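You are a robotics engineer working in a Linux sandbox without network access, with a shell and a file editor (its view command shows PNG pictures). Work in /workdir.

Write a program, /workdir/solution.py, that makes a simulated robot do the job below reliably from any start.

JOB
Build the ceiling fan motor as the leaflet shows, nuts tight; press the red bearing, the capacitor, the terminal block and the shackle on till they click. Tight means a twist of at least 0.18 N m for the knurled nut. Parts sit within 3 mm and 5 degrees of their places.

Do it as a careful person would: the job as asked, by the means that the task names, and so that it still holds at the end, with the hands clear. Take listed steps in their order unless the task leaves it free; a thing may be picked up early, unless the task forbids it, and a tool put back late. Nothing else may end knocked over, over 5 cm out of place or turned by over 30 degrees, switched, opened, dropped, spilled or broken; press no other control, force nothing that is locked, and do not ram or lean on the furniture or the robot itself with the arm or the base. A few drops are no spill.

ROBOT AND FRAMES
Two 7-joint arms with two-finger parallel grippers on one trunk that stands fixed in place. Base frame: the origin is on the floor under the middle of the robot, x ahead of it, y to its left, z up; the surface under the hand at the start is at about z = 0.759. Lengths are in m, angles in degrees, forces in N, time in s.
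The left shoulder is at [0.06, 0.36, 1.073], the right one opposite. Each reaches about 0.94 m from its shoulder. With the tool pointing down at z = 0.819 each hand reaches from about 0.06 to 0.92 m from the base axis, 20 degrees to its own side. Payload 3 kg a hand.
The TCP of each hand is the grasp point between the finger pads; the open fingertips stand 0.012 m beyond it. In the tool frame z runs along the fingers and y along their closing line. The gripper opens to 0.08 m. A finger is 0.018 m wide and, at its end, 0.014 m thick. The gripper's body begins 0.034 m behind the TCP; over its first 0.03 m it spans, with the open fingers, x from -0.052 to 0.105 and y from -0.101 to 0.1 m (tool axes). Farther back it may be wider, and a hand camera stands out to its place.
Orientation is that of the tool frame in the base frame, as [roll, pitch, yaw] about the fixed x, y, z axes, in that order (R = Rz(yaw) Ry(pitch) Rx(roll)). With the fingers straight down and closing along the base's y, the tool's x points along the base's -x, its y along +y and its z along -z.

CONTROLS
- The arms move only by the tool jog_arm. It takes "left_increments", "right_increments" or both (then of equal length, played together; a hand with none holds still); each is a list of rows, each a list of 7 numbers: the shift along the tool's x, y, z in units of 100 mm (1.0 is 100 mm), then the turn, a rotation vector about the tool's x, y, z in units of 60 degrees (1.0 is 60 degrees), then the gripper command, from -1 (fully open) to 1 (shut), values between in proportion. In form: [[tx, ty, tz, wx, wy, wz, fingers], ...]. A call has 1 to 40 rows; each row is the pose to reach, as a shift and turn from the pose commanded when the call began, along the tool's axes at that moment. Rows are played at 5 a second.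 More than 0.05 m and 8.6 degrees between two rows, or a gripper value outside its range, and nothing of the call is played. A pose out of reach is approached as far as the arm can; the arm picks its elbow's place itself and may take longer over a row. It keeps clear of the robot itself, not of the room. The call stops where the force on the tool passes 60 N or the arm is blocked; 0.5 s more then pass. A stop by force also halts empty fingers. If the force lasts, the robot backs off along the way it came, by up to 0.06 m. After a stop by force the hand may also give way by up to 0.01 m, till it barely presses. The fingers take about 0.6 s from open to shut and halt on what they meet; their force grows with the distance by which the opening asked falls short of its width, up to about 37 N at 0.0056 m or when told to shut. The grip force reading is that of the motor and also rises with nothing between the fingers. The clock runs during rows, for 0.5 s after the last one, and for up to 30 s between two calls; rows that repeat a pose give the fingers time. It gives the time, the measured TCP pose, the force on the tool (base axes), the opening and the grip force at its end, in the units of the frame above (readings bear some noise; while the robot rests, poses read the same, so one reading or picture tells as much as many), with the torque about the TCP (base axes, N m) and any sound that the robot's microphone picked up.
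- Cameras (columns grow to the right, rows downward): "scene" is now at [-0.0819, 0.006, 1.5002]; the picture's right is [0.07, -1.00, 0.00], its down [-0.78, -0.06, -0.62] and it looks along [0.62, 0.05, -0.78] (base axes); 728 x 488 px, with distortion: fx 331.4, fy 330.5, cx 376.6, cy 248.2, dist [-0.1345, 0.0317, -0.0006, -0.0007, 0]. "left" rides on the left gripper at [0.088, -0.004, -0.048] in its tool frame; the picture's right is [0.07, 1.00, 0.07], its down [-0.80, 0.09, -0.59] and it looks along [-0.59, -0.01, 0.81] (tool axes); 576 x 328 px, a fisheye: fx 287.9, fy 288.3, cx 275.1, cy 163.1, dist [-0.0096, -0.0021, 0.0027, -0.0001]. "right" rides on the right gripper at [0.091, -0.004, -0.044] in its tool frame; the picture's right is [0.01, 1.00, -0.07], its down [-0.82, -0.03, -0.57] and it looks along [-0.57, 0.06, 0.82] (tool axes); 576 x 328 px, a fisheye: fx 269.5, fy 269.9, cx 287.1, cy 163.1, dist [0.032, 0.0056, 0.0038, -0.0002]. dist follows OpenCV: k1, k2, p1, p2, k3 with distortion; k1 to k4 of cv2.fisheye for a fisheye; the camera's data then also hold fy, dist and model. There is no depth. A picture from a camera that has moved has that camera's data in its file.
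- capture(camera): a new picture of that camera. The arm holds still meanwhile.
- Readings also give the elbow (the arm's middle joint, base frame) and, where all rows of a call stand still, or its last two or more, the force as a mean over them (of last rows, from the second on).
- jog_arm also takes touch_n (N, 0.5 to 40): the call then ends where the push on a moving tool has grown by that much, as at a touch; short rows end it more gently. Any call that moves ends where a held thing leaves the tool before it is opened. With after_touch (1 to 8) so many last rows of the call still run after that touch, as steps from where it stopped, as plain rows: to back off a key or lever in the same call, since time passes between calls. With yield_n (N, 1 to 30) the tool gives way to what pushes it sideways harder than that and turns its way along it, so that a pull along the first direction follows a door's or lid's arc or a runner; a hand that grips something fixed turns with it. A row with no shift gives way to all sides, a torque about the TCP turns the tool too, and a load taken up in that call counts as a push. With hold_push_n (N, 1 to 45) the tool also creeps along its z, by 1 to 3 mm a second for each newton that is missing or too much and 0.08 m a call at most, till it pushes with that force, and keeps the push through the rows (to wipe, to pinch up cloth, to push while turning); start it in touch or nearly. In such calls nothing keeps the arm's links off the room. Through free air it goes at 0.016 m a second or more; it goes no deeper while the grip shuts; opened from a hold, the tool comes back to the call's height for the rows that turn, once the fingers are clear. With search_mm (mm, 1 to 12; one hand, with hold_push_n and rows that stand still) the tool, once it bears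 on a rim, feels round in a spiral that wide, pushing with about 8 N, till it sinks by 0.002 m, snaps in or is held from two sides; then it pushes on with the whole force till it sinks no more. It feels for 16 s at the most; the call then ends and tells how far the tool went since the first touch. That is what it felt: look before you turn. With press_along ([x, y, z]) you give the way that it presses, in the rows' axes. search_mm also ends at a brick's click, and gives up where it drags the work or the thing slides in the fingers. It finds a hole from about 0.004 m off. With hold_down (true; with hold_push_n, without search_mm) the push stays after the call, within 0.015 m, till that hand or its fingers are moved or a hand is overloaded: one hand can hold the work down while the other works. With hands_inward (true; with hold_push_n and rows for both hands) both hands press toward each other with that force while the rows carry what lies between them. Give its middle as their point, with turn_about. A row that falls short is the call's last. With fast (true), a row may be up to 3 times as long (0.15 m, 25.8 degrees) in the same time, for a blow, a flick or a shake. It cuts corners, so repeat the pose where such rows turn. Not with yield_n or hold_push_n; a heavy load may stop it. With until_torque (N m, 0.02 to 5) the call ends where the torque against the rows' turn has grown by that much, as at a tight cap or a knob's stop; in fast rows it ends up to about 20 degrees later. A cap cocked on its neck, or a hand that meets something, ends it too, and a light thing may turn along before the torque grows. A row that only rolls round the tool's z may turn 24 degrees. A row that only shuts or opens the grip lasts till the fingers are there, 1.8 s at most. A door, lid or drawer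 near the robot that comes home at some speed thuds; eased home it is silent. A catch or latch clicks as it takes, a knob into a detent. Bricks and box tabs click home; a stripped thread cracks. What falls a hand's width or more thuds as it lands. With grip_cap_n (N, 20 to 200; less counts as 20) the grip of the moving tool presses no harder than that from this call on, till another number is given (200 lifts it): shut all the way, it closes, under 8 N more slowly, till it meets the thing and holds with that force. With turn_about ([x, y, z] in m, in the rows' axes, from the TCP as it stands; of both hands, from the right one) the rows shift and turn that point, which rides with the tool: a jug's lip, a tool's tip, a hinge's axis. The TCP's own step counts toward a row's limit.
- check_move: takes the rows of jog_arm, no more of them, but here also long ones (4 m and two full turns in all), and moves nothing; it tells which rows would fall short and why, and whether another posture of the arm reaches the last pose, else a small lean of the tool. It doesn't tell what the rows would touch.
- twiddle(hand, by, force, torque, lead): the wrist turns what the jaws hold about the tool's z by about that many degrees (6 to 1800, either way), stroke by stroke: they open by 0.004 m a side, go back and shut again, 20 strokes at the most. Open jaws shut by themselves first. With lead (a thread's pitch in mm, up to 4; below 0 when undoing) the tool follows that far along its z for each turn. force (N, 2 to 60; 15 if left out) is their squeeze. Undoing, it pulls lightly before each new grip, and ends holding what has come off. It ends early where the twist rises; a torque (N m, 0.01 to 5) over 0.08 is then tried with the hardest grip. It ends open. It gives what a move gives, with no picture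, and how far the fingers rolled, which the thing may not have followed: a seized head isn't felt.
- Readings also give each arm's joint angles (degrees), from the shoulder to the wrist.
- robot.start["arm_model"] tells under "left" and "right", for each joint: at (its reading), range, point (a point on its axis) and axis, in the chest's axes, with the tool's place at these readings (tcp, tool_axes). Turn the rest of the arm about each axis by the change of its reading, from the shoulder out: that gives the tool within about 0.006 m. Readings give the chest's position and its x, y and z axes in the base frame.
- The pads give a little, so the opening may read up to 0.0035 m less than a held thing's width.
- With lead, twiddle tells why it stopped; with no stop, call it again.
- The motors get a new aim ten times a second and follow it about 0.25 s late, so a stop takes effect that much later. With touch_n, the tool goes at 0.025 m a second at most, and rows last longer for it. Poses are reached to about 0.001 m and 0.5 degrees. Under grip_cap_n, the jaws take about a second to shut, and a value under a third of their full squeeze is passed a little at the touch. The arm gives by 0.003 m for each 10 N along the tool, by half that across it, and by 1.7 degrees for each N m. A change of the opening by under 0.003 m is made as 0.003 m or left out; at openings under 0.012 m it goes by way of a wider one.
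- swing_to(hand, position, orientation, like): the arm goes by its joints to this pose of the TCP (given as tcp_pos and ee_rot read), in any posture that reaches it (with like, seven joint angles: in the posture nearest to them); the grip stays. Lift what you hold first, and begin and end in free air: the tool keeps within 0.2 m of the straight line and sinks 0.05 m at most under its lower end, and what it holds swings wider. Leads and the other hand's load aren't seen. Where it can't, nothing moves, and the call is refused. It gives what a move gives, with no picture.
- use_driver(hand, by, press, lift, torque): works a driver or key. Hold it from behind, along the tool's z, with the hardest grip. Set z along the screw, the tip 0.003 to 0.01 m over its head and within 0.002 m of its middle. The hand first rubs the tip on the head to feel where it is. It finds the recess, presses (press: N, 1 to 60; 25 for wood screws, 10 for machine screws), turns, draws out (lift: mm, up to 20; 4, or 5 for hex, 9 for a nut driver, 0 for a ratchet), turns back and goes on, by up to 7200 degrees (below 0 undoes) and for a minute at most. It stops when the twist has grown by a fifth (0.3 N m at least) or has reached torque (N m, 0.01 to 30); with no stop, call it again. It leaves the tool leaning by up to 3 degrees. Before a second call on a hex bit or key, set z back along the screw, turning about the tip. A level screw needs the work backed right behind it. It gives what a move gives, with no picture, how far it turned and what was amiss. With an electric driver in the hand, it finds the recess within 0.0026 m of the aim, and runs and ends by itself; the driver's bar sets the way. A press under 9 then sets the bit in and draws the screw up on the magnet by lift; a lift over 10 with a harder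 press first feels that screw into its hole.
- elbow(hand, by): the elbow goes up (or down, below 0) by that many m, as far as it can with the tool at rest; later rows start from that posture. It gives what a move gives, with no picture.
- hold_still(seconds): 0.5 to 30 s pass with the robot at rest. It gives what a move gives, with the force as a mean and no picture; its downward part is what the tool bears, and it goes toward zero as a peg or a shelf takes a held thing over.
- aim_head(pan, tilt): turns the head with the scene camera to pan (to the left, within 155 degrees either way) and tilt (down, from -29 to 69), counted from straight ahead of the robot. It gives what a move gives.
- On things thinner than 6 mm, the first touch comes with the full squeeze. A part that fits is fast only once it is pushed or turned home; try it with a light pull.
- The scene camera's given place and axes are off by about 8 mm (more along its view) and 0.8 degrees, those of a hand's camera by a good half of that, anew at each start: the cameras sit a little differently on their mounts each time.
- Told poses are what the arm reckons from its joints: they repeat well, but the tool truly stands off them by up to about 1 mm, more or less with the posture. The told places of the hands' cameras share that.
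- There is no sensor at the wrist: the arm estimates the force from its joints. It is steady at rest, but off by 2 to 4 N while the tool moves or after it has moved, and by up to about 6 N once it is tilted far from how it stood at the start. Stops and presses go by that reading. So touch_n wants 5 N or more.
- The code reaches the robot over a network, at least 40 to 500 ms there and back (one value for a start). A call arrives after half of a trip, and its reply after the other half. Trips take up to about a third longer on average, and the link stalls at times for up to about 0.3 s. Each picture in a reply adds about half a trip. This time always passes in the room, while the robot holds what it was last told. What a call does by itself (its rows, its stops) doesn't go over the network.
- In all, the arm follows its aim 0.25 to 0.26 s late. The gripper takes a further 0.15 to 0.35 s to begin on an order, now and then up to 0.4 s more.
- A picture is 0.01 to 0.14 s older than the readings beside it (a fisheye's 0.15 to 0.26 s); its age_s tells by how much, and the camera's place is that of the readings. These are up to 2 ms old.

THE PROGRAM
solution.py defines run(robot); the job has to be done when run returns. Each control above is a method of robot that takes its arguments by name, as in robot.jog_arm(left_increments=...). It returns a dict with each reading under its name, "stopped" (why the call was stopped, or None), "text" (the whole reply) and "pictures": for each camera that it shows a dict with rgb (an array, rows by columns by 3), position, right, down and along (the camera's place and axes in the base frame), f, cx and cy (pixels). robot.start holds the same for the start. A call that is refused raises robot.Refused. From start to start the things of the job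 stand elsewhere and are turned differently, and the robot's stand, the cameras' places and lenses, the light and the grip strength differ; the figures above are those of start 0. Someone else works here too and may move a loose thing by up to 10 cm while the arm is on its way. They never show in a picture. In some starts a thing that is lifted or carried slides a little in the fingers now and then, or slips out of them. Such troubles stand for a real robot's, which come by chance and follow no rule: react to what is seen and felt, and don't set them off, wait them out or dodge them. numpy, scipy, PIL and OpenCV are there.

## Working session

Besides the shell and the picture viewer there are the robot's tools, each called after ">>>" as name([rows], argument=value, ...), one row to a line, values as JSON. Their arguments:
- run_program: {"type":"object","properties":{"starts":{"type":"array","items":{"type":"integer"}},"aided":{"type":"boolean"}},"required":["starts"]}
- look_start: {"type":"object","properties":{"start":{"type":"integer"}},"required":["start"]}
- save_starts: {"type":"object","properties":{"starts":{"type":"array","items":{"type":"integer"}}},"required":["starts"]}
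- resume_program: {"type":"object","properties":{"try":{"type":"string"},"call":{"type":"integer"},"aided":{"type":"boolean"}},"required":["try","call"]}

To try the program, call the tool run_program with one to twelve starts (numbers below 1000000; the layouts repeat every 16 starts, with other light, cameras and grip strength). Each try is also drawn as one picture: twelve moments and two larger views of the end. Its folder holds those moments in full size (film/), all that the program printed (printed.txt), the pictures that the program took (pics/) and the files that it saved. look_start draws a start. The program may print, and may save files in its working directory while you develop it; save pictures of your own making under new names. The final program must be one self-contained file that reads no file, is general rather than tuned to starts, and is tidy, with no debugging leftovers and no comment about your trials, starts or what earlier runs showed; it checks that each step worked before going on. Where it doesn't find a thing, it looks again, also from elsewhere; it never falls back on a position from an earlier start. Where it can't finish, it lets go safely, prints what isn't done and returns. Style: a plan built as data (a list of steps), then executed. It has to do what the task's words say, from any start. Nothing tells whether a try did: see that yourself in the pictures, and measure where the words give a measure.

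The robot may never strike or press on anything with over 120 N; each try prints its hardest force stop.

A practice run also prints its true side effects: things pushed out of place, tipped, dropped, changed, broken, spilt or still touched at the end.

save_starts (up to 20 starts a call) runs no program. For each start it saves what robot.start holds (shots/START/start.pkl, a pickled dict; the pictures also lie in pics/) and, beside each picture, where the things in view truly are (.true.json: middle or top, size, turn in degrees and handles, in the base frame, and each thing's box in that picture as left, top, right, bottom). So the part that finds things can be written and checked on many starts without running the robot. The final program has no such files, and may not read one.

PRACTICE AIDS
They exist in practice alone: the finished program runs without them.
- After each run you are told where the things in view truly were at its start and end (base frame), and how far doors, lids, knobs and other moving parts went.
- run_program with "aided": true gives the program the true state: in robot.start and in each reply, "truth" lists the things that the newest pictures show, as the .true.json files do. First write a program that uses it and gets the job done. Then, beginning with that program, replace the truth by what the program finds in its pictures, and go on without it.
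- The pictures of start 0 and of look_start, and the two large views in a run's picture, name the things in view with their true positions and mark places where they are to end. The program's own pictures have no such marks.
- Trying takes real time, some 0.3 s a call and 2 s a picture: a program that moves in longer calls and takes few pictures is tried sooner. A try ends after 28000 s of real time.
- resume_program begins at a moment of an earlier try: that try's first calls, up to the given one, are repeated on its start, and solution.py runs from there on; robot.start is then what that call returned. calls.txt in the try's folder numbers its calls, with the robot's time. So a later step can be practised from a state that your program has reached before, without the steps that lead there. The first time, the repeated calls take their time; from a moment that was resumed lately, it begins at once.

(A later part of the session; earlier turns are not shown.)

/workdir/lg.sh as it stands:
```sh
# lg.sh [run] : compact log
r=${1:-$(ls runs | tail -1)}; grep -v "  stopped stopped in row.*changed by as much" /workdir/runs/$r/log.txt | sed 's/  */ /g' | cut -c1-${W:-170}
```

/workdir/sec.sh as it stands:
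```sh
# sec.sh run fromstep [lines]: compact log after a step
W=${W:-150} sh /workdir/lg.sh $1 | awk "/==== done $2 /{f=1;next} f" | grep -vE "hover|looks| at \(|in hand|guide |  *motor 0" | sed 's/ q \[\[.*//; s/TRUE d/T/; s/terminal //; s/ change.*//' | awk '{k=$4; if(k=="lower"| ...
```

>>> run_program(starts=[70,73,89,90,91,92,93,94,95,96,97,98])

```text
start 70: the program ran to its end; ended at 2685 s after 1579 calls; force stops 0; side effects: none; picture: runs/050_start70/film.png
truly, at the start (base frame, m): rotor ring middle [0.56, -0.183, 0.774], turned -85.0 degrees; rewound stator middle [0.579, -0.353, 0.826], turned -85.0 degrees; brass spacer middle [0.447, -0.257, 0.772], turned -85.0 degrees; blue sealed bearing middle [0.441, -0.202, 0.771], turned -85.0 degrees; upper motor cover middle [0.343, 0.379, 0.785], turned 120.0 degrees; red fibre washer middle [0.484, 0.224, 0.775], turned 166.0 degrees; red fibre washer middle [0.49, 0.177, 0.775], turned -13.0 degrees; red fibre washer middle [0.444, 0.218, 0.775], turned -175.0 degrees; red fibre washer middle [0.45, 0.171, 0.775], turned 17.0 degrees; black nylon collar middle [0.327, -0.316, 0.771], turned 7.0 degrees; capacitor carrier middle [0.368, -0.204, 0.785], turned -85.0 degrees; red sealed bearing middle [0.436, -0.142, 0.771], turned -85.0 degrees; knurled nut middle [0.27, 0.22, 0.769], turned 117.0 degrees; knurled nut middle [0.368, 0.239, 0.778], turned 91.0 degrees; knurled nut middle [0.288, 0.026, 0.769], turned 180.0 degrees; knurled nut middle [0.312, 0.171, 0.778], turned -163.0 degrees
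truly, at the end (base frame, m): rewound stator middle [0.424, 0.018, 0.845], turned -84.0 degrees; blue sealed bearing middle [0.424, 0.018, 0.831], turned -87.0 degrees; upper motor cover middle [0.424, 0.018, 0.829], turned 94.0 degrees; red fibre washer middle [0.494, -0.042, 0.817], turned 109.0 degrees; red fibre washer middle [0.364, -0.052, 0.817], turned -145.0 degrees; red fibre washer middle [0.484, 0.088, 0.817], turned 14.0 degrees; capacitor carrier middle [0.425, 0.018, 0.872], turned -87.0 degrees; knurled nut middle [0.484, 0.088, 0.829], turned 116.0 degrees; knurled nut middle [0.494, -0.042, 0.829], turned 48.0 degrees; knurled nut middle [0.364, -0.052, 0.829], turned 41.0 degrees; knurled nut middle [0.354, 0.078, 0.829], turned 130.0 degrees; can capacitor middle [0.427, -0.018, 0.89], turned -28.0 degrees; terminal block middle [0.423, 0.056, 0.876], turned 93.0 degrees; hanging shackle middle [0.424, 0.018, 0.912], turned 94.0 degrees; wound stator middle [0.625, 0.407, 0.898], turned 137.0 degrees; motor parts board middle [0.49, -0.27, 0.771], turned -85.0 degrees
press in the red bearing: the right arm did not get through (stopped in row 8 (right hand): the held thing left the tool; the commanded pose is now the measured one)
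put on washer 1: the fingers missed the washer
put on washer 1: the washer is not where it seemed to be
put on washer 1: the washer seems to have moved
put on washer 1: there is no way to grip the washer
put on washer 1: the washer slipped out
put on washer 1: the washer seems to have moved
put on washer 1: there is no way to grip the washer
press on the shackle: the right arm did not get through (stopped in row 10 (right hand): the held thing left the tool; the commanded pose is now the measured one)
The motor is built.
sounds 205:snap 1283:snap 1340:snap 1556:snap | notes ['39:NOTE height -1.18 (-1.2 2.4 8.2) ', '77:NOTE height -0.49 (-3.1 -1.7 7.5) ', '230:NOTE spread 0.00 11.00 25.10 -6.30', '305:SLID 0.66 (-0.1 0.0 0.5) 0.00 0.66', '665:SLID 0.75 (0.0 0.0 0.5) 0.00 0.74', '877:SLID 0.36 (-0.3 0.0 1.0) 0.00 0.28'] | maxF 37 pics 292 cpu 352

start 73: the program ran to its end; ended at 2445 s after 1208 calls; force stops 0; side effects: none; picture: runs/050_start73/film.png
truly, at the start (base frame, m): rotor ring middle [0.598, -0.232, 0.785], turned -96.0 degrees; rewound stator middle [0.584, -0.403, 0.837], turned -96.0 degrees; brass spacer middle [0.472, -0.283, 0.783], turned -96.0 degrees; blue sealed bearing middle [0.478, -0.228, 0.782], turned -96.0 degrees; upper motor cover middle [0.56, 0.339, 0.797], turned -144.0 degrees; red fibre washer middle [0.626, 0.172, 0.787], turned 141.0 degrees; red fibre washer middle [0.614, 0.126, 0.787], turned 145.0 degrees; red fibre washer middle [0.576, 0.178, 0.787], turned -177.0 degrees; red fibre washer middle [0.572, 0.133, 0.787], turned -179.0 degrees; black nylon collar middle [0.449, -0.461, 0.784], turned 114.0 degrees; capacitor carrier middle [0.406, -0.216, 0.796], turned -96.0 degrees; red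 sealed bearing middle [0.484, -0.168, 0.782], turned -96.0 degrees; knurled nut middle [0.519, 0.196, 0.789], turned -10.0 degrees; knurled nut middle [0.502, 0.143, 0.789], turned -22.0 degrees; knurled nut middle [0.424, 0.225, 0.789], turned 74.0 degrees; knurled nut middle [0.379, 0.049, 0.78], turned 178.0 degrees
truly, at the end (base frame, m): rewound stator middle [0.504, -0.008, 0.856], turned -97.0 degrees; upper motor cover middle [0.503, -0.009, 0.84], turned -98.0 degrees; red fibre washer middle [0.558, -0.082, 0.828], turned 108.0 degrees; red fibre washer middle [0.577, 0.046, 0.828], turned 153.0 degrees; red fibre washer middle [0.449, 0.065, 0.828], turned 140.0 degrees; red fibre washer middle [0.429, -0.063, 0.828], turned -139.0 degrees; black nylon collar middle [0.504, -0.008, 0.866], turned 128.0 degrees; capacitor carrier middle [0.504, -0.008, 0.883], turned -98.0 degrees; knurled nut middle [0.429, -0.063, 0.84], turned -8.0 degrees; knurled nut middle [0.577, 0.046, 0.84], turned -116.0 degrees; knurled nut middle [0.558, -0.083, 0.84], turned -3.0 degrees; knurled nut middle [0.449, 0.065, 0.84], turned 104.0 degrees; can capacitor middle [0.499, -0.044, 0.901], turned 52.0 degrees; terminal block middle [0.51, 0.03, 0.886], turned -98.0 degrees; hanging shackle middle [0.504, -0.008, 0.923], turned -99.0 degrees; wound stator middle [0.776, 0.334, 0.909], turned 125.0 degrees
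put on the upper cover: the left arm did not get through (stopped in row 5 (left hand): the held thing left the tool; the commanded pose is now the measured one)
The motor is built.
sounds 167:snap 1049:snap 1104:snap 1185:snap | notes ['42:NOTE height -0.06 (-3.7 2.1 9.1) ', '77:NOTE height 0.69 (-1.7 0.5 5.8) ', '193:NOTE spread 0.00 11.40 24.20 -4.10', '584:SLID 0.65 (0.0 0.0 0.5) 0.00 0.55', '619:SLID 0.56 (0.0 0.0 0.5) 0.00 0.54'] | maxF 16 pics 227 cpu 172

start 89: the program ran to its end; ended at 2700 s after 1359 calls; force stops 1, the hardest at 62 N; side effects: none; picture: runs/050_start89/film.png
truly, at the start (base frame, m): rotor ring middle [0.598, -0.233, 0.785], turned -96.0 degrees; rewound stator middle [0.584, -0.403, 0.837], turned -96.0 degrees; brass spacer middle [0.472, -0.283, 0.783], turned -96.0 degrees; blue sealed bearing middle [0.478, -0.228, 0.782], turned -96.0 degrees; upper motor cover middle [0.56, 0.339, 0.797], turned -144.0 degrees; red fibre washer middle [0.626, 0.172, 0.787], turned 141.0 degrees; red fibre washer middle [0.614, 0.126, 0.787], turned 145.0 degrees; red fibre washer middle [0.576, 0.178, 0.787], turned -177.0 degrees; red fibre washer middle [0.572, 0.132, 0.787], turned -179.0 degrees; black nylon collar middle [0.449, -0.461, 0.784], turned 114.0 degrees; capacitor carrier middle [0.406, -0.216, 0.796], turned -96.0 degrees; red sealed bearing middle [0.484, -0.169, 0.782], turned -96.0 degrees; knurled nut middle [0.519, 0.196, 0.789], turned -10.0 degrees; knurled nut middle [0.502, 0.142, 0.789], turned -22.0 degrees; knurled nut middle [0.424, 0.225, 0.789], turned 74.0 degrees; knurled nut middle [0.379, 0.049, 0.78], turned 178.0 degrees
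truly, at the end (base frame, m): rewound stator middle [0.504, -0.011, 0.856], turned -100.0 degrees; upper motor cover middle [0.504, -0.011, 0.84], turned -102.0 degrees; red fibre washer middle [0.554, -0.089, 0.828], turned 101.0 degrees; red fibre washer middle [0.581, 0.04, 0.828], turned 145.0 degrees; red fibre washer middle [0.454, 0.067, 0.828], turned 134.0 degrees; red fibre washer middle [0.427, -0.061, 0.828], turned -138.0 degrees; black nylon collar middle [0.504, -0.011, 0.866], turned 115.0 degrees; capacitor carrier middle [0.504, -0.011, 0.883], turned -102.0 degrees; knurled nut middle [0.582, 0.039, 0.84], turned -169.0 degrees; knurled nut middle [0.427, -0.061, 0.841], turned 44.0 degrees; knurled nut middle [0.554, -0.088, 0.84], turned -3.0 degrees; knurled nut middle [0.455, 0.066, 0.84], turned 135.0 degrees; can capacitor middle [0.496, -0.046, 0.901], turned -74.0 degrees; terminal block middle [0.512, 0.026, 0.886], turned -102.0 degrees; hanging shackle middle [0.504, -0.011, 0.923], turned -102.0 degrees; wound stator middle [0.776, 0.333, 0.909], turned 125.0 degrees
stand the stator in the bearing: the right arm did not get through (stopped in row 5 (right hand): the held thing left the tool; the commanded pose is now the measured one)
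slide on the blue bearing: the blue bearing is not home
put on washer 4: the fingers missed the washer
slide on the carrier: the right arm did not get through (stopped in row 6 (right hand): the held thing left the tool; the commanded pose is now the measured one)
The motor is built.
sounds 177:snap 1181:snap 1241:snap 1337:snap | notes ['39:NOTE height -0.28 (-3.6 2.6 7.5) ', '77:NOTE height -0.18 (-2.9 3.4 6.9) ', '202:NOTE spread 0.00 11.30 21.50 -6.00', '1143:SLID 0.75 (-1.8 -0.1 7.8) 0.00 0.01'] | maxF 52 pics 249 cpu 220

start 90: the program ran to its end; ended at 1673 s after 1068 calls; force stops 0; side effects: none; picture: runs/050_start90/film.png
truly, at the start (base frame, m): rotor ring middle [0.551, -0.125, 0.785], turned -84.0 degrees; rewound stator middle [0.572, -0.294, 0.837], turned -84.0 degrees; brass spacer middle [0.438, -0.2, 0.783], turned -84.0 degrees; blue sealed bearing middle [0.433, -0.145, 0.782], turned -84.0 degrees; upper motor cover middle [0.36, 0.444, 0.797], turned 87.0 degrees; red fibre washer middle [0.484, 0.284, 0.787], turned 173.0 degrees; red fibre washer middle [0.482, 0.236, 0.787], turned 4.0 degrees; red fibre washer middle [0.437, 0.275, 0.787], turned 165.0 degrees; red fibre washer middle [0.439, 0.226, 0.787], turned -179.0 degrees; black nylon collar middle [0.375, -0.339, 0.784], turned 12.0 degrees; capacitor carrier middle [0.359, -0.148, 0.796], turned -84.0 degrees; red sealed bearing middle [0.426, -0.085, 0.782], turned -84.0 degrees; knurled nut middle [0.339, 0.279, 0.789], turned -12.0 degrees; knurled nut middle [0.374, 0.233, 0.789], turned -30.0 degrees; knurled nut middle [0.255, 0.258, 0.78], turned 47.0 degrees; knurled nut middle [0.317, 0.211, 0.789], turned 117.0 degrees
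truly, at the end (base frame, m): rewound stator middle [0.415, 0.075, 0.856], turned -83.0 degrees; upper motor cover middle [0.415, 0.075, 0.84], turned 96.0 degrees; red fibre washer middle [0.487, 0.017, 0.828], turned 95.0 degrees; red fibre washer middle [0.472, 0.146, 0.828], turned 11.0 degrees; red fibre washer middle [0.343, 0.133, 0.828], turned 139.0 degrees; red fibre washer middle [0.587, 0.367, 0.786], turned -22.0 degrees; black nylon collar middle [0.375, -0.339, 0.784], turned 12.0 degrees; capacitor carrier middle [0.359, -0.148, 0.796], turned -84.0 degrees; knurled nut middle [0.339, 0.279, 0.789], turned -12.0 degrees; knurled nut middle [0.374, 0.233, 0.789], turned -30.0 degrees; knurled nut middle [0.255, 0.258, 0.78], turned 47.0 degrees; knurled nut middle [0.317, 0.211, 0.789], turned 117.0 degrees; can capacitor middle [0.355, -0.369, 0.791], turned 62.0 degrees; terminal block middle [0.332, -0.311, 0.787], turned -80.0 degrees; hanging shackle middle [0.452, -0.247, 0.79], turned 91.0 degrees; wound stator middle [0.609, 0.466, 0.91], turned 135.0 degrees
put on washer 4: the left arm did not get through (stopped in row 9 (left hand): the held thing left the tool; the commanded pose is now the measured one)
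put on washer 4: the washer is not to be seen
put on washer 4: the washer is not to be seen
put on washer 4: the washer is not to be seen
put on washer 4: the washer is not to be seen
put on washer 4: the washer is not to be seen
put on washer 4: the washer is not to be seen
put on washer 4: the washer is not to be seen
Not done: put on washer 4; put on nut 1; put on nut 2; put on nut 3; put on nut 4; tighten the nuts; slide on the collar; slide on the carrier; press on the terminal block; press on the capacitor; set the carrier straight; press on the shackle; see that the carrier is still straight
sounds 171:snap 572:thud, thud | notes ['42:NOTE height 0.05 (-2.8 2.0 8.3) ', '77:NOTE height -0.01 (-1.3 0.9 7.4) ', '198:NOTE spread 0.00 11.30 44.40 -5.40', '205:SLID 0.75 (0.0 0.0 0.5) 0.00 0.73', '435:SLID 0.53 (0.0 0.0 0.5) 0.00 0.46'] | maxF 21 pics 257 cpu 181

start 91: the program ran to its end; ended at 2491 s after 1349 calls; force stops 0; side effects: none; picture: runs/050_start91/film.png
truly, at the start (base frame, m): rotor ring middle [0.691, -0.207, 0.778], turned -95.0 degrees; rewound stator middle [0.677, -0.378, 0.83], turned -95.0 degrees; brass spacer middle [0.565, -0.258, 0.776], turned -95.0 degrees; blue sealed bearing middle [0.571, -0.204, 0.775], turned -95.0 degrees; upper motor cover middle [0.597, 0.475, 0.79], turned -72.0 degrees; red fibre washer middle [0.688, 0.219, 0.78], turned -44.0 degrees; red fibre washer middle [0.688, 0.167, 0.78], turned -28.0 degrees; red fibre washer middle [0.644, 0.222, 0.78], turned -178.0 degrees; red fibre washer middle [0.642, 0.178, 0.78], turned 11.0 degrees; black nylon collar middle [0.458, -0.405, 0.777], turned 136.0 degrees; capacitor carrier middle [0.498, -0.192, 0.789], turned -95.0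 degrees; red sealed bearing middle [0.576, -0.144, 0.775], turned -95.0 degrees; knurled nut middle [0.481, 0.259, 0.782], turned -24.0 degrees; knurled nut middle [0.566, 0.164, 0.782], turned -170.0 degrees; knurled nut middle [0.496, 0.18, 0.782], turned 81.0 degrees; knurled nut middle [0.471, 0.097, 0.773], turned -103.0 degrees
truly, at the end (base frame, m): rewound stator middle [0.596, 0.016, 0.849], turned -96.0 degrees; upper motor cover middle [0.597, 0.015, 0.833], turned -96.0 degrees; red fibre washer middle [0.539, 0.087, 0.821], turned -93.0 degrees; red fibre washer middle [0.655, -0.056, 0.821], turned -86.0 degrees; red fibre washer middle [0.668, 0.073, 0.821], turned -157.0 degrees; red fibre washer middle [0.524, -0.043, 0.821], turned 30.0 degrees; black nylon collar middle [0.596, 0.016, 0.859], turned 139.0 degrees; capacitor carrier middle [0.596, 0.016, 0.876], turned -95.0 degrees; knurled nut middle [0.654, -0.056, 0.833], turned -114.0 degrees; knurled nut middle [0.525, -0.043, 0.833], turned 101.0 degrees; knurled nut middle [0.538, 0.087, 0.833], turned 2.0 degrees; knurled nut middle [0.668, 0.073, 0.833], turned -120.0 degrees; can capacitor middle [0.593, -0.02, 0.894], turned 36.0 degrees; terminal block middle [0.599, 0.054, 0.88], turned 85.0 degrees; hanging shackle middle [0.596, 0.016, 0.916], turned -96.0 degrees; wound stator middle [0.865, 0.36, 0.902], turned 126.0 degrees
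press in the red bearing: the red bearing seems to have moved
press on the terminal block: the right arm did not get through (stopped in row 4 (right hand): the held thing left the tool; the commanded pose is now the measured one)
The motor is built.
sounds 191:snap 1156:snap 1224:snap 1326:snap | notes ['42:NOTE height 0.19 (0.7 1.3 4.5) ', '80:NOTE height -0.08 (-0.9 -1.3 7.0) ', '110:NOTE swing off (-0.6 -0.2 0.4 0.3 -0.0 -', '128:NOTE swing off (0.7 0.1 -0.6 0.0 0.1 -0.', '217:NOTE spread 0.00 11.20 37.10 -4.90', '224:SLID 0.83 (0.0 0.0 0.5) 0.00 0.80', '428:SLID 0.79 (-0.4 0.0 0.4) 0.00 0.79', '464:SLID 0.65 (-0.1 0.1 0.5) 0.00 0.62', '1020:SLID 0.67 (-0.1 0.0 0.5) 0.00 0.65', '1124:SLID 0.18 (-0.8 0.0 1.1) 11.14 0.15'] | maxF 36 pics 234 cpu 209

start 92: the program ran to its end; ended at 2138 s after 1301 calls; force stops 0; side effects: none; picture: runs/050_start92/film.png
truly, at the start (base frame, m): rotor ring middle [0.54, -0.202, 0.784], turned -91.0 degrees; rewound stator middle [0.541, -0.373, 0.836], turned -91.0 degrees; brass spacer middle [0.419, -0.263, 0.782], turned -91.0 degrees; blue sealed bearing middle [0.42, -0.208, 0.781], turned -91.0 degrees; upper motor cover middle [0.406, 0.404, 0.795], turned -130.0 degrees; red fibre washer middle [0.527, 0.232, 0.785], turned 28.0 degrees; red fibre washer middle [0.526, 0.184, 0.785], turned 179.0 degrees; red fibre washer middle [0.475, 0.231, 0.785], turned 179.0 degrees; red fibre washer middle [0.476, 0.184, 0.785], turned -170.0 degrees; black nylon collar middle [0.371, -0.465, 0.779], turned -165.0 degrees; capacitor carrier middle [0.347, -0.202, 0.795], turned -91.0 degrees; red sealed bearing middle [0.421, -0.148, 0.781], turned -91.0 degrees; knurled nut middle [0.4, 0.25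, 0.788], turned 72.0 degrees; knurled nut middle [0.418, 0.175, 0.788], turned 77.0 degrees; knurled nut middle [0.303, 0.172, 0.788], turned -74.0 degrees; knurled nut middle [0.342, 0.257, 0.788], turned 53.0 degrees
truly, at the end (base frame, m): rewound stator middle [0.427, 0.011, 0.855], turned -91.0 degrees; upper motor cover middle [0.427, 0.012, 0.839], turned -91.0 degrees; red fibre washer middle [0.491, -0.054, 0.827], turned -35.0 degrees; red fibre washer middle [0.363, 0.078, 0.827], turned -35.0 degrees; red fibre washer middle [0.493, 0.076, 0.827], turned 50.0 degrees; red fibre washer middle [0.361, -0.053, 0.827], turned -140.0 degrees; capacitor carrier middle [0.427, 0.012, 0.882], turned -89.0 degrees; knurled nut middle [0.493, 0.076, 0.839], turned -21.0 degrees; knurled nut middle [0.363, 0.077, 0.839], turned 4.0 degrees; knurled nut middle [0.492, -0.054, 0.839], turned -138.0 degrees; knurled nut middle [0.361, -0.053, 0.839], turned 51.0 degrees; can capacitor middle [0.427, -0.025, 0.9], turned 33.0 degrees; terminal block middle [0.427, 0.05, 0.885], turned 91.0 degrees; hanging shackle middle [0.428, 0.011, 0.922], turned -90.0 degrees; wound stator middle [0.669, 0.378, 0.908], turned 130.0 degrees; motor parts board middle [0.464, -0.284, 0.781], turned -91.0 degrees
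The motor is built.
sounds 184:snap 1137:snap 1192:snap 1278:snap | notes ['39:NOTE height 0.69 (0.0 -0.7 7.1) ', '77:NOTE height 1.11 (-0.6 -1.7 8.1) ', '156:SLID 0.86 (-0.3 0.0 1.0) 0.00 0.85', '209:NOTE spread 0.00 10.90 44.30 -4.20', '569:SLID 0.61 (0.0 0.0 0.5) 0.00 0.56', '687:SLID 0.54 (-0.1 0.0 0.5) 0.00 0.48', '1185:SLID 0.79 (-0.2 0.0 0.0) 2.51 0.77'] | maxF 40 pics 226 cpu 170

start 93: the program ran to its end; ended at 1330 s after 583 calls; force stops 0; side effects: none; picture: runs/050_start93/film.png
truly, at the start (base frame, m): rotor ring middle [0.564, -0.187, 0.78], turned -87.0 degrees; rewound stator middle [0.576, -0.358, 0.832], turned -87.0 degrees; brass spacer middle [0.447, -0.256, 0.778], turned -87.0 degrees; blue sealed bearing middle [0.445, -0.201, 0.777], turned -87.0 degrees; upper motor cover middle [0.4, 0.368, 0.791], turned -82.0 degrees; red fibre washer middle [0.509, 0.232, 0.78], turned 179.0 degrees; red fibre washer middle [0.511, 0.189, 0.78], turned -19.0 degrees; red fibre washer middle [0.464, 0.229, 0.78], turned -8.0 degrees; red fibre washer middle [0.457, 0.187, 0.78], turned -29.0 degrees; black nylon collar middle [0.47, -0.433, 0.779], turned -144.0 degrees; capacitor carrier middle [0.372, -0.2, 0.791], turned -87.0 degrees; red sealed bearing middle [0.442, -0.141, 0.777], turned -87.0 degrees; knurled nut middle [0.392, 0.222, 0.783], turned -108.0 degrees; knurled nut middle [0.298, 0.102, 0.775], turned 172.0 degrees; knurled nut middle [0.314, 0.234, 0.783], turned -177.0 degrees; knurled nut middle [0.305, 0.02, 0.775], turned 102.0 degrees
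truly, at the end (base frame, m): rewound stator middle [0.439, 0.019, 0.851], turned -86.0 degrees; upper motor cover middle [0.439, 0.019, 0.835], turned -87.0 degrees; red fibre washer middle [0.527, 0.212, 0.773], turned -171.0 degrees; red fibre washer middle [0.529, 0.169, 0.773], turned -14.0 degrees; red fibre washer middle [0.483, 0.211, 0.777], turned -11.0 degrees; red fibre washer middle [0.507, -0.043, 0.823], turned -99.0 degrees; black nylon collar middle [0.47, -0.433, 0.779], turned -144.0 degrees; capacitor carrier middle [0.372, -0.2, 0.791], turned -87.0 degrees; knurled nut middle [0.405, 0.204, 0.782], turned -122.0 degrees; knurled nut middle [0.298, 0.102, 0.775], turned 172.0 degrees; knurled nut middle [0.327, 0.217, 0.784], turned -142.0 degrees; knurled nut middle [0.305, 0.02, 0.775], turned 102.0 degrees; can capacitor middle [0.438, -0.388, 0.786], turned 74.0 degrees; terminal block middle [0.361, -0.356, 0.782], turned -170.0 degrees; hanging shackle middle [0.338, -0.399, 0.785], turned 82.0 degrees; wound stator middle [0.656, 0.399, 0.905], turned 134.0 degrees
put on the upper cover: the upper cover has shifted in the fingers
put on washer 2: there is no way to grip the washer
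put on washer 2: there is no way to grip the washer
put on washer 2: there is no way to grip the washer
put on washer 2: there is no way to grip the washer
put on washer 2: there is no way to grip the washer
put on washer 2: there is no way to grip the washer
put on washer 2: there is no way to grip the washer
put on washer 2: there is no way to grip the washer
Not done: put on washer 2; put on washer 3; put on washer 4; put on nut 1; put on nut 2; put on nut 3; put on nut 4; tighten the nuts; slide on the collar; slide on the carrier; press on the terminal block; press on the capacitor; set the carrier straight; press on the shackle; see that the carrier is still straight
sounds 175:snap | notes ['39:NOTE height -0.10 (-1.1 2.0 9.2) ', '77:NOTE height 0.85 (-0.6 0.1 6.1) ', '200:NOTE spread 0.00 11.20 22.00 -1.30', '402:SLID 0.06 (-9.5 0.0 9.6) 0.00 0.02', '461:missing nut [np.float64(0.0), np.float64', '461:missing washer [np.float64(0.00299417108', '461:missing washer [np.float64(0.00456112762', '485:missing washer [np.float64(0.02013068675'] | maxF 39 pics 119 cpu 414

start 94: the program ran to its end; ended at 2583 s after 1377 calls; force stops 0; side effects: none; picture: runs/050_start94/film.png
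truly, at the start (base frame, m): rotor ring middle [0.637, -0.185, 0.782], turned -84.0 degrees; rewound stator middle [0.658, -0.354, 0.834], turned -84.0 degrees; brass spacer middle [0.524, -0.26, 0.779], turned -84.0 degrees; blue sealed bearing middle [0.518, -0.205, 0.779], turned -84.0 degrees; upper motor cover middle [0.438, 0.441, 0.792], turned -23.0 degrees; red fibre washer middle [0.577, 0.22, 0.782], turned 2.0 degrees; red fibre washer middle [0.585, 0.174, 0.782], turned -173.0 degrees; red fibre washer middle [0.534, 0.219, 0.782], turned 15.0 degrees; red fibre washer middle [0.532, 0.164, 0.782], turned -149.0 degrees; black nylon collar middle [0.555, -0.415, 0.781], turned 31.0 degrees; capacitor carrier middle [0.445, -0.208, 0.792], turned -84.0 degrees; red sealed bearing middle [0.512, -0.145, 0.779], turned -84.0 degrees; knurled nut middle [0.378, 0.151, 0.785], turned 174.0 degrees; knurled nut middle [0.448, 0.134, 0.785], turned -38.0 degrees; knurled nut middle [0.365, 0.011, 0.776], turned -175.0 degrees; knurled nut middle [0.499, 0.197, 0.785], turned -118.0 degrees
truly, at the end (base frame, m): rewound stator middle [0.502, 0.014, 0.853], turned -89.0 degrees; upper motor cover middle [0.501, 0.014, 0.837], turned 1.0 degrees; red fibre washer middle [0.435, 0.078, 0.825], turned -44.0 degrees; red fibre washer middle [0.568, -0.049, 0.825], turned 111.0 degrees; red fibre washer middle [0.438, -0.053, 0.825], turned 92.0 degrees; red fibre washer middle [0.565, 0.081, 0.825], turned -146.0 degrees; black nylon collar middle [0.502, 0.014, 0.863], turned 26.0 degrees; capacitor carrier middle [0.502, 0.014, 0.88], turned -94.0 degrees; knurled nut middle [0.435, 0.078, 0.837], turned 92.0 degrees; knurled nut middle [0.438, -0.052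, 0.837], turned -53.0 degrees; knurled nut middle [0.565, 0.08, 0.837], turned 133.0 degrees; knurled nut middle [0.568, -0.05, 0.837], turned 154.0 degrees; can capacitor middle [0.538, -0.362, 0.788], turned 7.0 degrees; terminal block middle [0.47, -0.357, 0.783], turned -111.0 degrees; hanging shackle middle [0.431, -0.434, 0.786], turned -39.0 degrees; wound stator middle [0.695, 0.406, 0.906], turned 137.0 degrees
put on washer 4: the washer has shifted in the fingers
slide on the carrier: the carrier is not home
slide on the carrier: the carrier is not home
slide on the carrier: the carrier is not home
slide on the carrier: the carrier is not home
slide on the carrier: the carrier is not home
slide on the carrier: the carrier is not home
slide on the carrier: the carrier is not home
slide on the carrier: the carrier is not home
Not done: slide on the carrier; press on the terminal block; press on the capacitor; set the carrier straight; press on the shackle; see that the carrier is still straight
sounds 170:snap | notes ['39:NOTE height -0.31 (-3.8 -0.6 5.7) ', '77:NOTE height 0.74 (-3.2 -1.8 6.5) ', '196:NOTE spread 0.00 11.00 33.00 -2.10', '397:SLID 0.83 (-0.7 0.0 0.7) 0.00 0.81', '467:SLID 0.80 (0.0 0.0 0.5) 0.00 0.73', '540:SLID 0.37 (-1.5 0.0 5.8) 0.00 -0.01', '677:SLID 0.17 (-4.4 0.0 16.4) 0.00 -0.08', '1049:SLID 0.56 (0.3 0.0 1.0) 0.00 0.47'] | maxF 22 pics 234 cpu 170

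start 95: the program ran to its end; ended at 2384 s after 1427 calls; force stops 0; side effects: none; picture: runs/050_start95/film.png
truly, at the start (base frame, m): rotor ring middle [0.617, -0.188, 0.78], turned -83.0 degrees; rewound stator middle [0.641, -0.358, 0.832], turned -83.0 degrees; brass spacer middle [0.506, -0.265, 0.778], turned -83.0 degrees; blue sealed bearing middle [0.499, -0.211, 0.777], turned -83.0 degrees; upper motor cover middle [0.382, 0.423, 0.791], turned -65.0 degrees; red fibre washer middle [0.524, 0.234, 0.78], turned 34.0 degrees; red fibre washer middle [0.528, 0.19, 0.78], turned -153.0 degrees; red fibre washer middle [0.485, 0.231, 0.78], turned -174.0 degrees; red fibre washer middle [0.49, 0.186, 0.78], turned -174.0 degrees; black nylon collar middle [0.425, -0.452, 0.779], turned -29.0 degrees; capacitor carrier middle [0.426, -0.214, 0.791], turned -83.0 degrees; red sealed bearing middle [0.492, -0.151, 0.777], turned -83.0 degrees; knurled nut middle [0.437, 0.219, 0.783], turned 174.0 degrees; knurled nut middle [0.431, 0.158, 0.783], turned 71.0 degrees; knurled nut middle [0.384, 0.207, 0.783], turned 119.0 degrees; knurled nut middle [0.324, 0.206, 0.775], turned -81.0 degrees
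truly, at the end (base frame, m): rewound stator middle [0.478, 0.01, 0.851], turned -83.0 degrees; upper motor cover middle [0.478, 0.01, 0.835], turned -83.0 degrees; red fibre washer middle [0.55, -0.048, 0.823], turned -9.0 degrees; red fibre washer middle [0.535, 0.082, 0.823], turned -122.0 degrees; red fibre washer middle [0.406, 0.067, 0.823], turned 133.0 degrees; red fibre washer middle [0.42, -0.061, 0.823], turned -155.0 degrees; black nylon collar middle [0.478, 0.01, 0.861], turned -28.0 degrees; capacitor carrier middle [0.478, 0.01, 0.879], turned -83.0 degrees; knurled nut middle [0.421, -0.062, 0.835], turned 174.0 degrees; knurled nut middle [0.55, -0.048, 0.835], turned -8.0 degrees; knurled nut middle [0.536, 0.082, 0.835], turned 37.0 degrees; knurled nut middle [0.407, 0.068, 0.835], turned -139.0 degrees; can capacitor middle [0.482, -0.025, 0.896], turned -36.0 degrees; terminal block middle [0.474, 0.048, 0.882], turned -82.0 degrees; hanging shackle middle [0.478, 0.01, 0.918], turned -84.0 degrees; wound stator middle [0.667, 0.403, 0.904], turned 138.0 degrees
put on nut 2: the nut did not go in
put on nut 2: the nut did not go in
press on the shackle: the right arm did not get through (stopped in row 7 (right hand): the held thing left the tool; the commanded pose is now the measured one)
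The motor is built.
sounds 174:snap 1240:snap 1278:snap 1404:snap | notes ['42:NOTE height -0.32 (4.2 -1.4 7.6) ', '77:NOTE height -0.14 (-3.3 -3.0 9.1) ', '201:NOTE spread 0.00 11.20 38.30 -3.40', '473:SLID 0.52 (0.0 0.0 0.5) 0.00 0.46', '541:SLID 0.61 (-0.1 0.0 0.5) 0.00 0.59', '574:SLID 0.65 (-0.1 0.0 0.5) 0.00 0.57', '1123:SLID 0.62 (-1.2 0.0 4.3) 0.00 0.12', '1266:SLID 0.89 (-0.1 0.0 0.5) 0.00 0.88'] | maxF 32 pics 243 cpu 208

start 96: the program ran to its end; ended at 1172 s after 612 calls; force stops 0; side effects: none; picture: runs/050_start96/film.png
truly, at the start (base frame, m): rotor ring middle [0.569, -0.258, 0.776], turned -96.0 degrees; rewound stator middle [0.555, -0.429, 0.828], turned -96.0 degrees; brass spacer middle [0.444, -0.309, 0.773], turned -96.0 degrees; blue sealed bearing middle [0.449, -0.255, 0.773], turned -96.0 degrees; upper motor cover middle [0.51, 0.423, 0.787], turned -36.0 degrees; red fibre washer middle [0.567, 0.161, 0.777], turned 171.0 degrees; red fibre washer middle [0.556, 0.119, 0.777], turned -160.0 degrees; red fibre washer middle [0.52, 0.169, 0.777], turned 171.0 degrees; red fibre washer middle [0.51, 0.121, 0.777], turned -15.0 degrees; black nylon collar middle [0.358, -0.503, 0.771], turned -64.0 degrees; capacitor carrier middle [0.377, -0.243, 0.786], turned -96.0 degrees; red sealed bearing middle [0.455, -0.195, 0.773], turned -96.0 degrees; knurled nut middle [0.409, 0.23, 0.779], turned 176.0 degrees; knurled nut middle [0.355, 0.126, 0.779], turned 67.0 degrees; knurled nut middle [0.367, 0.192, 0.779], turned -47.0 degrees; knurled nut middle [0.368, 0.151, 0.779], turned -144.0 degrees
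truly, at the end (base frame, m): rewound stator middle [0.476, -0.035, 0.847], turned -88.0 degrees; upper motor cover middle [0.476, -0.034, 0.831], turned -5.0 degrees; red fibre washer middle [0.568, 0.164, 0.777], turned 171.0 degrees; red fibre washer middle [0.557, 0.121, 0.777], turned -160.0 degrees; red fibre washer middle [0.534, -0.105, 0.819], turned 109.0 degrees; red fibre washer middle [0.602, 0.085, 0.76], turned -166.0 degrees; black nylon collar middle [0.357, -0.503, 0.771], turned -64.0 degrees; capacitor carrier middle [0.377, -0.242, 0.786], turned -96.0 degrees; knurled nut middle [0.409, 0.232, 0.779], turned 176.0 degrees; knurled nut middle [0.356, 0.128, 0.779], turned 67.0 degrees; knurled nut middle [0.367, 0.195, 0.779], turned -47.0 degrees; knurled nut middle [0.369, 0.154, 0.779], turned -143.0 degrees; can capacitor middle [0.422, -0.362, 0.782], turned -41.0 degrees; terminal block middle [0.459, -0.405, 0.777], turned -152.0 degrees; hanging shackle middle [0.447, -0.47, 0.78], turned -156.0 degrees; wound stator middle [0.744, 0.308, 0.9], turned 126.0 degrees
lay in the rotor ring: the rotor ring is too heavy to be carried level
stand the stator in the bearing: the right arm did not get through (stopped in row 15 (right hand): the held thing left the tool; the commanded pose is now the measured one)
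put on washer 2: the fingers missed the washer
put on washer 2: there is no way to grip the washer
put on washer 2: there is no way to grip the washer
put on washer 2: there is no way to grip the washer
put on washer 2: there is no way to grip the washer
put on washer 2: there is no way to grip the washer
put on washer 2: there is no way to grip the washer
put on washer 2: there is no way to grip the washer
Not done: put on washer 2; put on washer 3; put on washer 4; put on nut 1; put on nut 2; put on nut 3; put on nut 4; tighten the nuts; slide on the collar; slide on the carrier; press on the terminal block; press on the capacitor; set the carrier straight; press on the shackle; see that the carrier is still straight
sounds 176:snap | notes ['39:NOTE height 0.11 (0.5 -3.7 6.5) ', '77:NOTE height -0.50 (-2.3 -0.7 6.9) ', '202:NOTE spread 1.30 11.00 53.70 -10.50', '500:SLID 0.61 (0.0 0.0 0.5) 0.00 0.59'] | maxF 42 pics 123 cpu 369

start 97: the program ran to its end; ended at 2016 s after 1187 calls; force stops 0; side effects: none; picture: runs/050_start97/film.png
truly, at the start (base frame, m): rotor ring middle [0.698, -0.165, 0.777], turned -92.0 degrees; rewound stator middle [0.696, -0.336, 0.829], turned -92.0 degrees; brass spacer middle [0.577, -0.224, 0.774], turned -92.0 degrees; blue sealed bearing middle [0.578, -0.169, 0.774], turned -92.0 degrees; upper motor cover middle [0.59, 0.433, 0.788], turned -87.0 degrees; red fibre washer middle [0.681, 0.268, 0.779], turned -178.0 degrees; red fibre washer middle [0.688, 0.225, 0.779], turned -171.0 degrees; red fibre washer middle [0.637, 0.265, 0.779], turned -178.0 degrees; red fibre washer middle [0.635, 0.223, 0.779], turned -22.0 degrees; black nylon collar middle [0.469, -0.348, 0.776], turned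 -173.0 degrees; capacitor carrier middle [0.505, -0.162, 0.787], turned -92.0 degrees; red sealed bearing middle [0.58, -0.109, 0.774], turned -92.0 degrees; knurled nut middle [0.456, 0.184, 0.771], turned -115.0 degrees; knurled nut middle [0.584, 0.214, 0.781], turned 22.0 degrees; knurled nut middle [0.583, 0.273, 0.781], turned -131.0 degrees; knurled nut middle [0.518, 0.203, 0.781], turned 24.0 degrees
truly, at the end (base frame, m): rewound stator middle [0.589, 0.052, 0.847], turned -93.0 degrees; upper motor cover middle [0.589, 0.052, 0.832], turned -93.0 degrees; red fibre washer middle [0.527, 0.12, 0.82], turned 152.0 degrees; red fibre washer middle [0.65, -0.016, 0.82], turned 158.0 degrees; red fibre washer middle [0.52, -0.01, 0.82], turned -129.0 degrees; red fibre washer middle [0.658, 0.114, 0.819], turned 5.0 degrees; black nylon collar middle [0.589, 0.052, 0.858], turned -173.0 degrees; capacitor carrier middle [0.589, 0.052, 0.875], turned -93.0 degrees; knurled nut middle [0.527, 0.12, 0.832], turned -161.0 degrees; knurled nut middle [0.657, 0.113, 0.832], turned -63.0 degrees; knurled nut middle [0.52, -0.01, 0.832], turned -134.0 degrees; knurled nut middle [0.65, -0.017, 0.832], turned -57.0 degrees; can capacitor middle [0.587, 0.016, 0.893], turned -35.0 degrees; terminal block middle [0.591, 0.09, 0.878], turned -92.0 degrees; hanging shackle middle [0.589, 0.052, 0.915], turned -92.0 degrees; wound stator middle [0.836, 0.412, 0.901], turned 130.0 degrees
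The motor is built.
sounds 157:snap 991:snap 1071:snap 1165:snap | notes ['40:NOTE height -0.32 (-3.0 1.9 6.8) ', '69:NOTE height 0.21 (-3.3 1.1 7.5) ', '183:NOTE spread 0.00 11.60 20.30 -3.60', '344:SLID 0.80 (-4.3 0.0 4.2) 0.00 0.21', '474:SLID 0.64 (0.0 0.0 1.0) 0.00 0.63'] | maxF 19 pics 218 cpu 170

start 98: the program ran to its end; ended at 2275 s after 1338 calls; force stops 0; side effects: none; picture: runs/050_start98/film.png
truly, at the start (base frame, m): rotor ring middle [0.644, -0.184, 0.776], turned -86.0 degrees; rewound stator middle [0.658, -0.355, 0.828], turned -86.0 degrees; brass spacer middle [0.528, -0.255, 0.773], turned -86.0 degrees; blue sealed bearing middle [0.525, -0.2, 0.773], turned -86.0 degrees; upper motor cover middle [0.479, 0.397, 0.787], turned 138.0 degrees; red fibre washer middle [0.578, 0.251, 0.777], turned 27.0 degrees; red fibre washer middle [0.59, 0.204, 0.777], turned 157.0 degrees; red fibre washer middle [0.535, 0.247, 0.777], turned -175.0 degrees; red fibre washer middle [0.539, 0.202, 0.777], turned -175.0 degrees; black nylon collar middle [0.446, -0.351, 0.775], turned -88.0 degrees; capacitor carrier middle [0.451, -0.2, 0.786], turned -86.0 degrees; red sealed bearing middle [0.521, -0.14, 0.773], turned -86.0 degrees; knurled nut middle [0.475, 0.215, 0.779], turned 100.0 degrees; knurled nut middle [0.377, 0.045, 0.77], turned -76.0 degrees; knurled nut middle [0.413, 0.23, 0.779], turned -124.0 degrees; knurled nut middle [0.393, 0.178, 0.779], turned 98.0 degrees
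truly, at the end (base frame, m): rewound stator middle [0.515, 0.02, 0.846], turned -85.0 degrees; upper motor cover middle [0.515, 0.021, 0.831], turned 94.0 degrees; red fibre washer middle [0.584, -0.039, 0.819], turned 138.0 degrees; red fibre washer middle [0.575, 0.09, 0.819], turned 64.0 degrees; red fibre washer middle [0.454, -0.048, 0.819], turned -144.0 degrees; black nylon collar middle [0.515, 0.021, 0.857], turned -60.0 degrees; capacitor carrier middle [0.515, 0.021, 0.874], turned -86.0 degrees; knurled nut middle [0.584, -0.04, 0.831], turned 32.0 degrees; knurled nut middle [0.445, 0.081, 0.831], turned -114.0 degrees; knurled nut middle [0.575, 0.09, 0.831], turned 155.0 degrees; knurled nut middle [0.454, -0.049, 0.831], turned 75.0 degrees; can capacitor middle [0.517, -0.015, 0.891], turned 155.0 degrees; terminal block middle [0.513, 0.059, 0.877], turned 94.0 degrees; hanging shackle middle [0.515, 0.02, 0.914], turned -86.0 degrees; wound stator middle [0.726, 0.403, 0.9], turned 135.0 degrees; motor parts board middle [0.574, -0.272, 0.773], turned -86.0 degrees
slide on the collar: the right arm did not get through (stopped in row 13 (right hand): the held thing left the tool; the commanded pose is now the measured one)
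press on the terminal block: the terminal block is not home
press on the shackle: the right arm did not get through (stopped in row 6 (right hand): the held thing left the tool; the commanded pose is now the measured one)
The motor is built.
sounds 172:snap 1098:snap 1195:snap 1315:snap | notes ['41:NOTE height -0.16 (-0.8 -1.3 6.3) ', '80:NOTE height -0.35 (0.5 -2.0 8.4) ', '201:NOTE spread 0.40 11.20 39.50 -9.00', '208:SLID 0.71 (0.0 0.0 1.5) 0.00 0.59'] | maxF 21 pics 252 cpu 252
```

```bash
cd /workdir; cp -r src src_050
W=150 sh sec.sh 050_start94 17 26; echo; sed 's/  */ /g' runs/050_start94/log.txt | grep -E "motor 0|carrier 0" | tail -4 | cut -c1-120;  W=150 sh sec.sh 050_start96 8 14
```

```text
1038 2008 p183 examine carrier 0.63 (445.2 -207.0 791.9) tilt 0.00 yaw -83.81
1038 2008 p183 plan carrier right cost 6.81 pitch 15.00 open 43.60 yaws -263.81 -268.63 tilts 15.00 15.00 rise 0.00
1043 2020 p184 down (-0.2 0.7 -0.2) (-1.8 2.6 -1.5) None
1044 2022 p184 gripped True 26.20 26.60 (-0.2 0.7 -0.2) 48.20
1049 2028 p186 SLID 0.56 (0.3 0.0 1.0) 0.00 0.47
1058 2047 p186 lower 20 (0.2 0.2 0.3) F (-3.0 1.6 0.8) 
1059 2048 p186 unload (-3.0 1.6 0.8) (501.6 14.8 869.0)
1068 2060 p188 inspect 0.49 0.51 (0.4 0.4 0.3) tilt 1.22 yaw -4.83 
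1072 2071 p188 press 5.30 0.50 (-1.4 0.9) (0.4 0.8) (0.0 0.0 -10.0) 
1073 2072 p188 press 8.00 0.40 (-0.5 0.1) (0.4 0.9) (0.0 -0.0 -10.0) 
1074 2073 p188 press 13.60 0.30 (-1.9 0.7) (0.4 0.9) (0.0 0.0 -10.0) 
  ...4 1075 2075 p188 press 15.70 0.30 (-2.5 0.2) (0.4 0.9) (0.0 0.0 -10.0) 
1084 2087 p190 inspect 0.41 0.49 (0.6 -0.1 0.7) tilt 0.91 yaw -4.70 
1088 2098 p190 press 8.00 0.50 (0.6 -0.5) (-0.1 0.3) (0.0 0.1 -10.0) 
1089 2100 p190 press 12.00 0.50 (-0.3 -1.4) (-0.1 0.4) (0.0 0.1 -10.0) 
1090 2101 p190 press 15.80 0.50 (-1.1 -2.1) (0.1 0.7) (0.0 0.0 -10.0) 
1099 2114 p192 inspect 0.49 0.49 (0.7 -0.7 0.8) tilt 1.23 yaw -4.97 
1099 2114 p192 TROUBLE slide on the carrier the carrier is not home ['attempt', 'do']
1105 2124 p194 inspect 0.48 0.50 (0.2 -0.3 0.4) tilt 0.85 yaw -5.10 
1109 2136 p194 press 7.40 0.40 (-2.4 -0.8) (1.5 0.4) (-0.0 0.0 -10.0) 
1110 2137 p194 press 11.40 0.40 (-2.0 -1.9) (1.5 0.5) (0.0 0.0 -10.0) 
1111 2138 p194 press 15.00 0.40 (-2.8 -0.8) (1.5 0.4) (0.0 0.0 -10.0) 
  ...4 1112 2140 p194 press 19.10 0.30 (-4.0 -1.8) (1.6 0.5) (0.0 0.0 -10.0) 
1121 2152 p196 inspect 0.40 0.48 (0.1 0.2 0.6) tilt 0.99 yaw -5.03 
1125 2164 p196 press 6.60 0.50 (0.8 -2.0) (0.4 0.4) (0.0 0.0 -10.0) 
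1126 2165 p196 press 10.00 0.40 (0.7 -3.0) (0.7 0.8) (0.0 0.1 -10.0) 

1331 2506 p228 motor 0.35 0.47 (500.9 14.6 815.5) 1.50
1337 2515 p230 motor 0.36 0.42 (501.3 14.9 815.5) 1.42
1353 2542 p232 motor 0.39 0.48 (500.9 14.7 815.5) 1.52
1369 2570 p234 motor 0.39 0.47 (501.1 14.7 815.5) 1.47
 528 827 p106 examine washer 0.63 (510.0 120.6 777.4) tilt 0.00 yaw -0.76
 528 827 p106 plan washer left cost 24.99 pitch 9.50 open 35.00 yaws -5.43 -45.05 tilts 9.50 9.50 rise 9.52
 535 838 p107 down (0.4 0.2 0.9) (0.8 -1.8 2.7) None
 536 840 p107 gripped True 7.40 18.00 (0.4 0.8 -0.2) 63.50
 538 843 p107 TROUBLE put on washer 2 the fingers missed the washer ['attempt', 'do', 'fetch', 'move', 'take']
 547 856 p109 examine washer 0.05 (502.6 125.3 772.4) tilt 20.42 yaw -1.01
 547 856 p109 found washer (601.7 85.2 761.5) tilt 10.08 [0.46, 0.56, 0.33, 0.57, 0.57, 0.0]
 555 869 p111 examine washer 0.74 (601.9 85.1 761.1) tilt 0.00 yaw -0.26
 555 869 p111 TROUBLE put on washer 2 there is no way to grip the washer ['attempt', 'do', 'fetch', 'hindrance']
 563 912 p113 examine washer 0.75 (601.9 85.0 761.1) tilt 0.00 yaw -5.08
 563 912 p113 TROUBLE put on washer 2 there is no way to grip the washer ['attempt', 'do', 'fetch', 'hindrance']
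 571 956 p115 examine washer 0.74 (601.8 85.3 760.9) tilt 0.00 yaw -4.95
 571 956 p115 TROUBLE put on washer 2 there is no way to grip the washer ['attempt', 'do', 'fetch', 'hindrance']
 579 999 p117 examine washer 0.75 (601.9 85.2 760.9) tilt 0.00 yaw -5.62
```

```bash
cd /workdir; W=150 sh sec.sh 050_start93 6 42 | cut -c1-140;  W=150 sh sec.sh 050_start90 10 12 | cut -c1-200
```

```text
 385 692 p78 examine upper cover 0.61 (399.4 368.8 791.0) tilt 0.00 yaw 8.45
 385 692 p78 plan upper cover left cost 7.96 pitch 45.00 open 63.00 yaws -36.55 -42.58 tilts 45.00 45.00 rise 0.00
 396 713 p81 down (-0.4 -0.2 0.2) (0.0 -2.5 0.9) None
 397 715 p81 gripped True 44.40 46.00 (-0.4 -0.1 0.3) 32.90
 402 724 p83 SLID 0.06 (-9.5 0.0 9.6) 0.00 0.02
 406 736 p83 lower 7 (0.5 -0.2 0.3) F (-1.3 -3.6 -4.3) 
 407 737 p83 unload (-2.0 -3.3 -4.5) (400.8 368.2 771.4)
 409 740 p83 TROUBLE put on the upper cover the upper cover has shifted in the fingers ['attempt', 'do', 'fetch', 'move', 'insert', 'check']
 416 750 p85 examine upper cover 0.54 (396.6 371.4 791.0) tilt 0.00 yaw 7.92
 416 750 p85 plan upper cover left cost 8.17 pitch 45.00 open 63.00 yaws -67.08 -71.73 tilts 45.00 45.00 rise 0.00
 422 763 p86 down (-0.2 0.2 0.4) (0.0 -2.9 0.8) None
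 423 765 p86 gripped True 44.40 46.00 (-0.1 0.1 0.5) 33.00
 436 799 p88 lower 7 (-0.2 -0.2 1.7) F (-1.3 -3.2 -4.6) 
 437 800 p88 unload (-1.5 -3.3 -5.1) (438.6 20.2 816.7)
 447 817 p90 inspect 0.46 0.47 (0.1 -0.6 -0.4) tilt 0.34 yaw 0.16 
 447 817 p90 ==== done 7 put on the upper cover
 454 832 p92 examine washer 0.17 (517.5 201.1 783.7) tilt 10.44 yaw -0.46
 454 832 p92 found washer (477.0 165.7 776.2) tilt 27.52 [0.56, 0.55, 0.6, 0.59, 0.07, 0.07]
 461 847 p94 examine washer 0.61 (476.9 165.7 776.3) tilt 28.70 yaw 6.37
 461 847 p94 missing nut [np.float64(0.0), np.float64(0.010904785038137944)]
 461 847 p94 missing washer [np.float64(0.002994171086208994), np.float64(0.01422972603379656)]
 461 847 p94 missing washer [np.float64(0.004561127625367177), np.float64(0.00267425019324071)]
 461 847 p94 found nut (404.8 203.7 782.7) tilt 62.02 [0.33, 0.2, 0.26, 0.23, 0.22, 0.0]
 461 847 p94 found washer (482.9 208.1 776.5) tilt 26.51 [0.56, 0.59, 0.51, 0.61, 0.61, 0.61, 0.09]
 461 847 p94 found washer (528.8 168.7 773.0) tilt 0.00 [0.56, 0.59, 0.51, 0.61, 0.61, 0.61, 0.09]
 461 847 p94 plan washer left cost 40.88 pitch 8.00 open 25.00 yaws -267.44 -342.01 tilts 36.70 8.00 rise 1.43
 468 868 p95 down (0.2 -0.1 0.1) (-0.7 -0.8 2.4) None
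 469 869 p95 gripped True 15.80 18.00 (0.3 0.2 0.2) 33.10
 474 880 p96 lower 7 (0.9 0.2 1.2) F (-0.7 -2.1 2.4) 
 475 882 p96 unload (0.0 -2.2 0.3) (486.7 302.0 772.8)
 485 904 p98 examine washer 0.76 (486.9 302.3 771.6) tilt 0.00 yaw -2.94
 485 904 p98 missing washer [np.float64(0.02013068675233567), np.float64(0.02049714497388897)]
 485 904 p98 found washer (526.1 212.7 773.0) tilt 0.00 [0.63, 0.63, 0.74, 0.61, 0.75, 0.74]
 485 904 p98 plan washer left cost 46.27 pitch 0.00 open 35.00 yaws -17.24 -17.22 tilts 0.00 0.00 rise 10.73
 491 917 p99 down (-0.1 -0.2 0.3) (0.1 0.0 -0.6) touch
 492 920 p99 shut (-0.1 -0.3 0.4) (0.3 0.0 -0.4) 16.80 17.90
 492 920 p99 gripped True 16.80 18.00 (-0.1 -0.3 0.4) 17.90
 501 936 p101 lower 7 (0.1 -0.1 0.1) F (-0.8 -1.3 1.9) 
 502 937 p101 unload (-1.0 -1.5 1.8) (507.2 -42.0 831.8)
 510 949 p103 inspect 0.60 0.60 (-0.1 -0.2 0.4) tilt 5.97 yaw -0.76 
 510 949 p103 ==== done 8 put on washer 1
 518 964 p105 examine washer 0.64 (528.7 168.9 771.6) tilt 0.00 yaw -0.10
 552 905 p110 examine washer 0.50 (439.0 226.7 787.4) tilt 0.00 yaw -1.04
 552 905 p110 plan washer left cost 28.54 pitch 12.40 open 35.00 yaws -5.33 -145.27 tilts 12.40 12.40 rise 9.76
 567 931 p113 down (0.5 -0.0 0.6) (-1.7 1.0 1.6) None
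 568 932 p113 gripped True 15.90 18.00 (0.2 0.3 -0.3) 66.00
 572 937 p114 ~ ['heard: thud, thud']
 572 937 p114 stopped stopped in row 9 (left hand): the held thing left the tool; the commanded pose is now the measured one (427.6 163.1 880.7) (-0.7
 572 937 p114 TROUBLE put on washer 4 the left arm did not get through (stopped in row 9 (left hand): the held thing left the tool; the commanded pose
 580 949 p116 inspect 0.09 0.07 (0.2 -0.9 7.4) tilt 1.55 yaw -0.13 
 589 964 p119 rummaged washer 0.23 (325.7 47.4 833.0) 27.01 14
 598 982 p121 examine washer 0.04 (325.2 46.6 834.7) tilt 30.53 yaw -4.37
 610 1003 p124 rummaged washer 0.19 (485.2 96.7 832.9) 55.32 14
 656 1063 p138 TROUBLE put on washer 4 the washer is not to be seen ['attempt', 'do', 'fetch', 'examine', 'seek']
```

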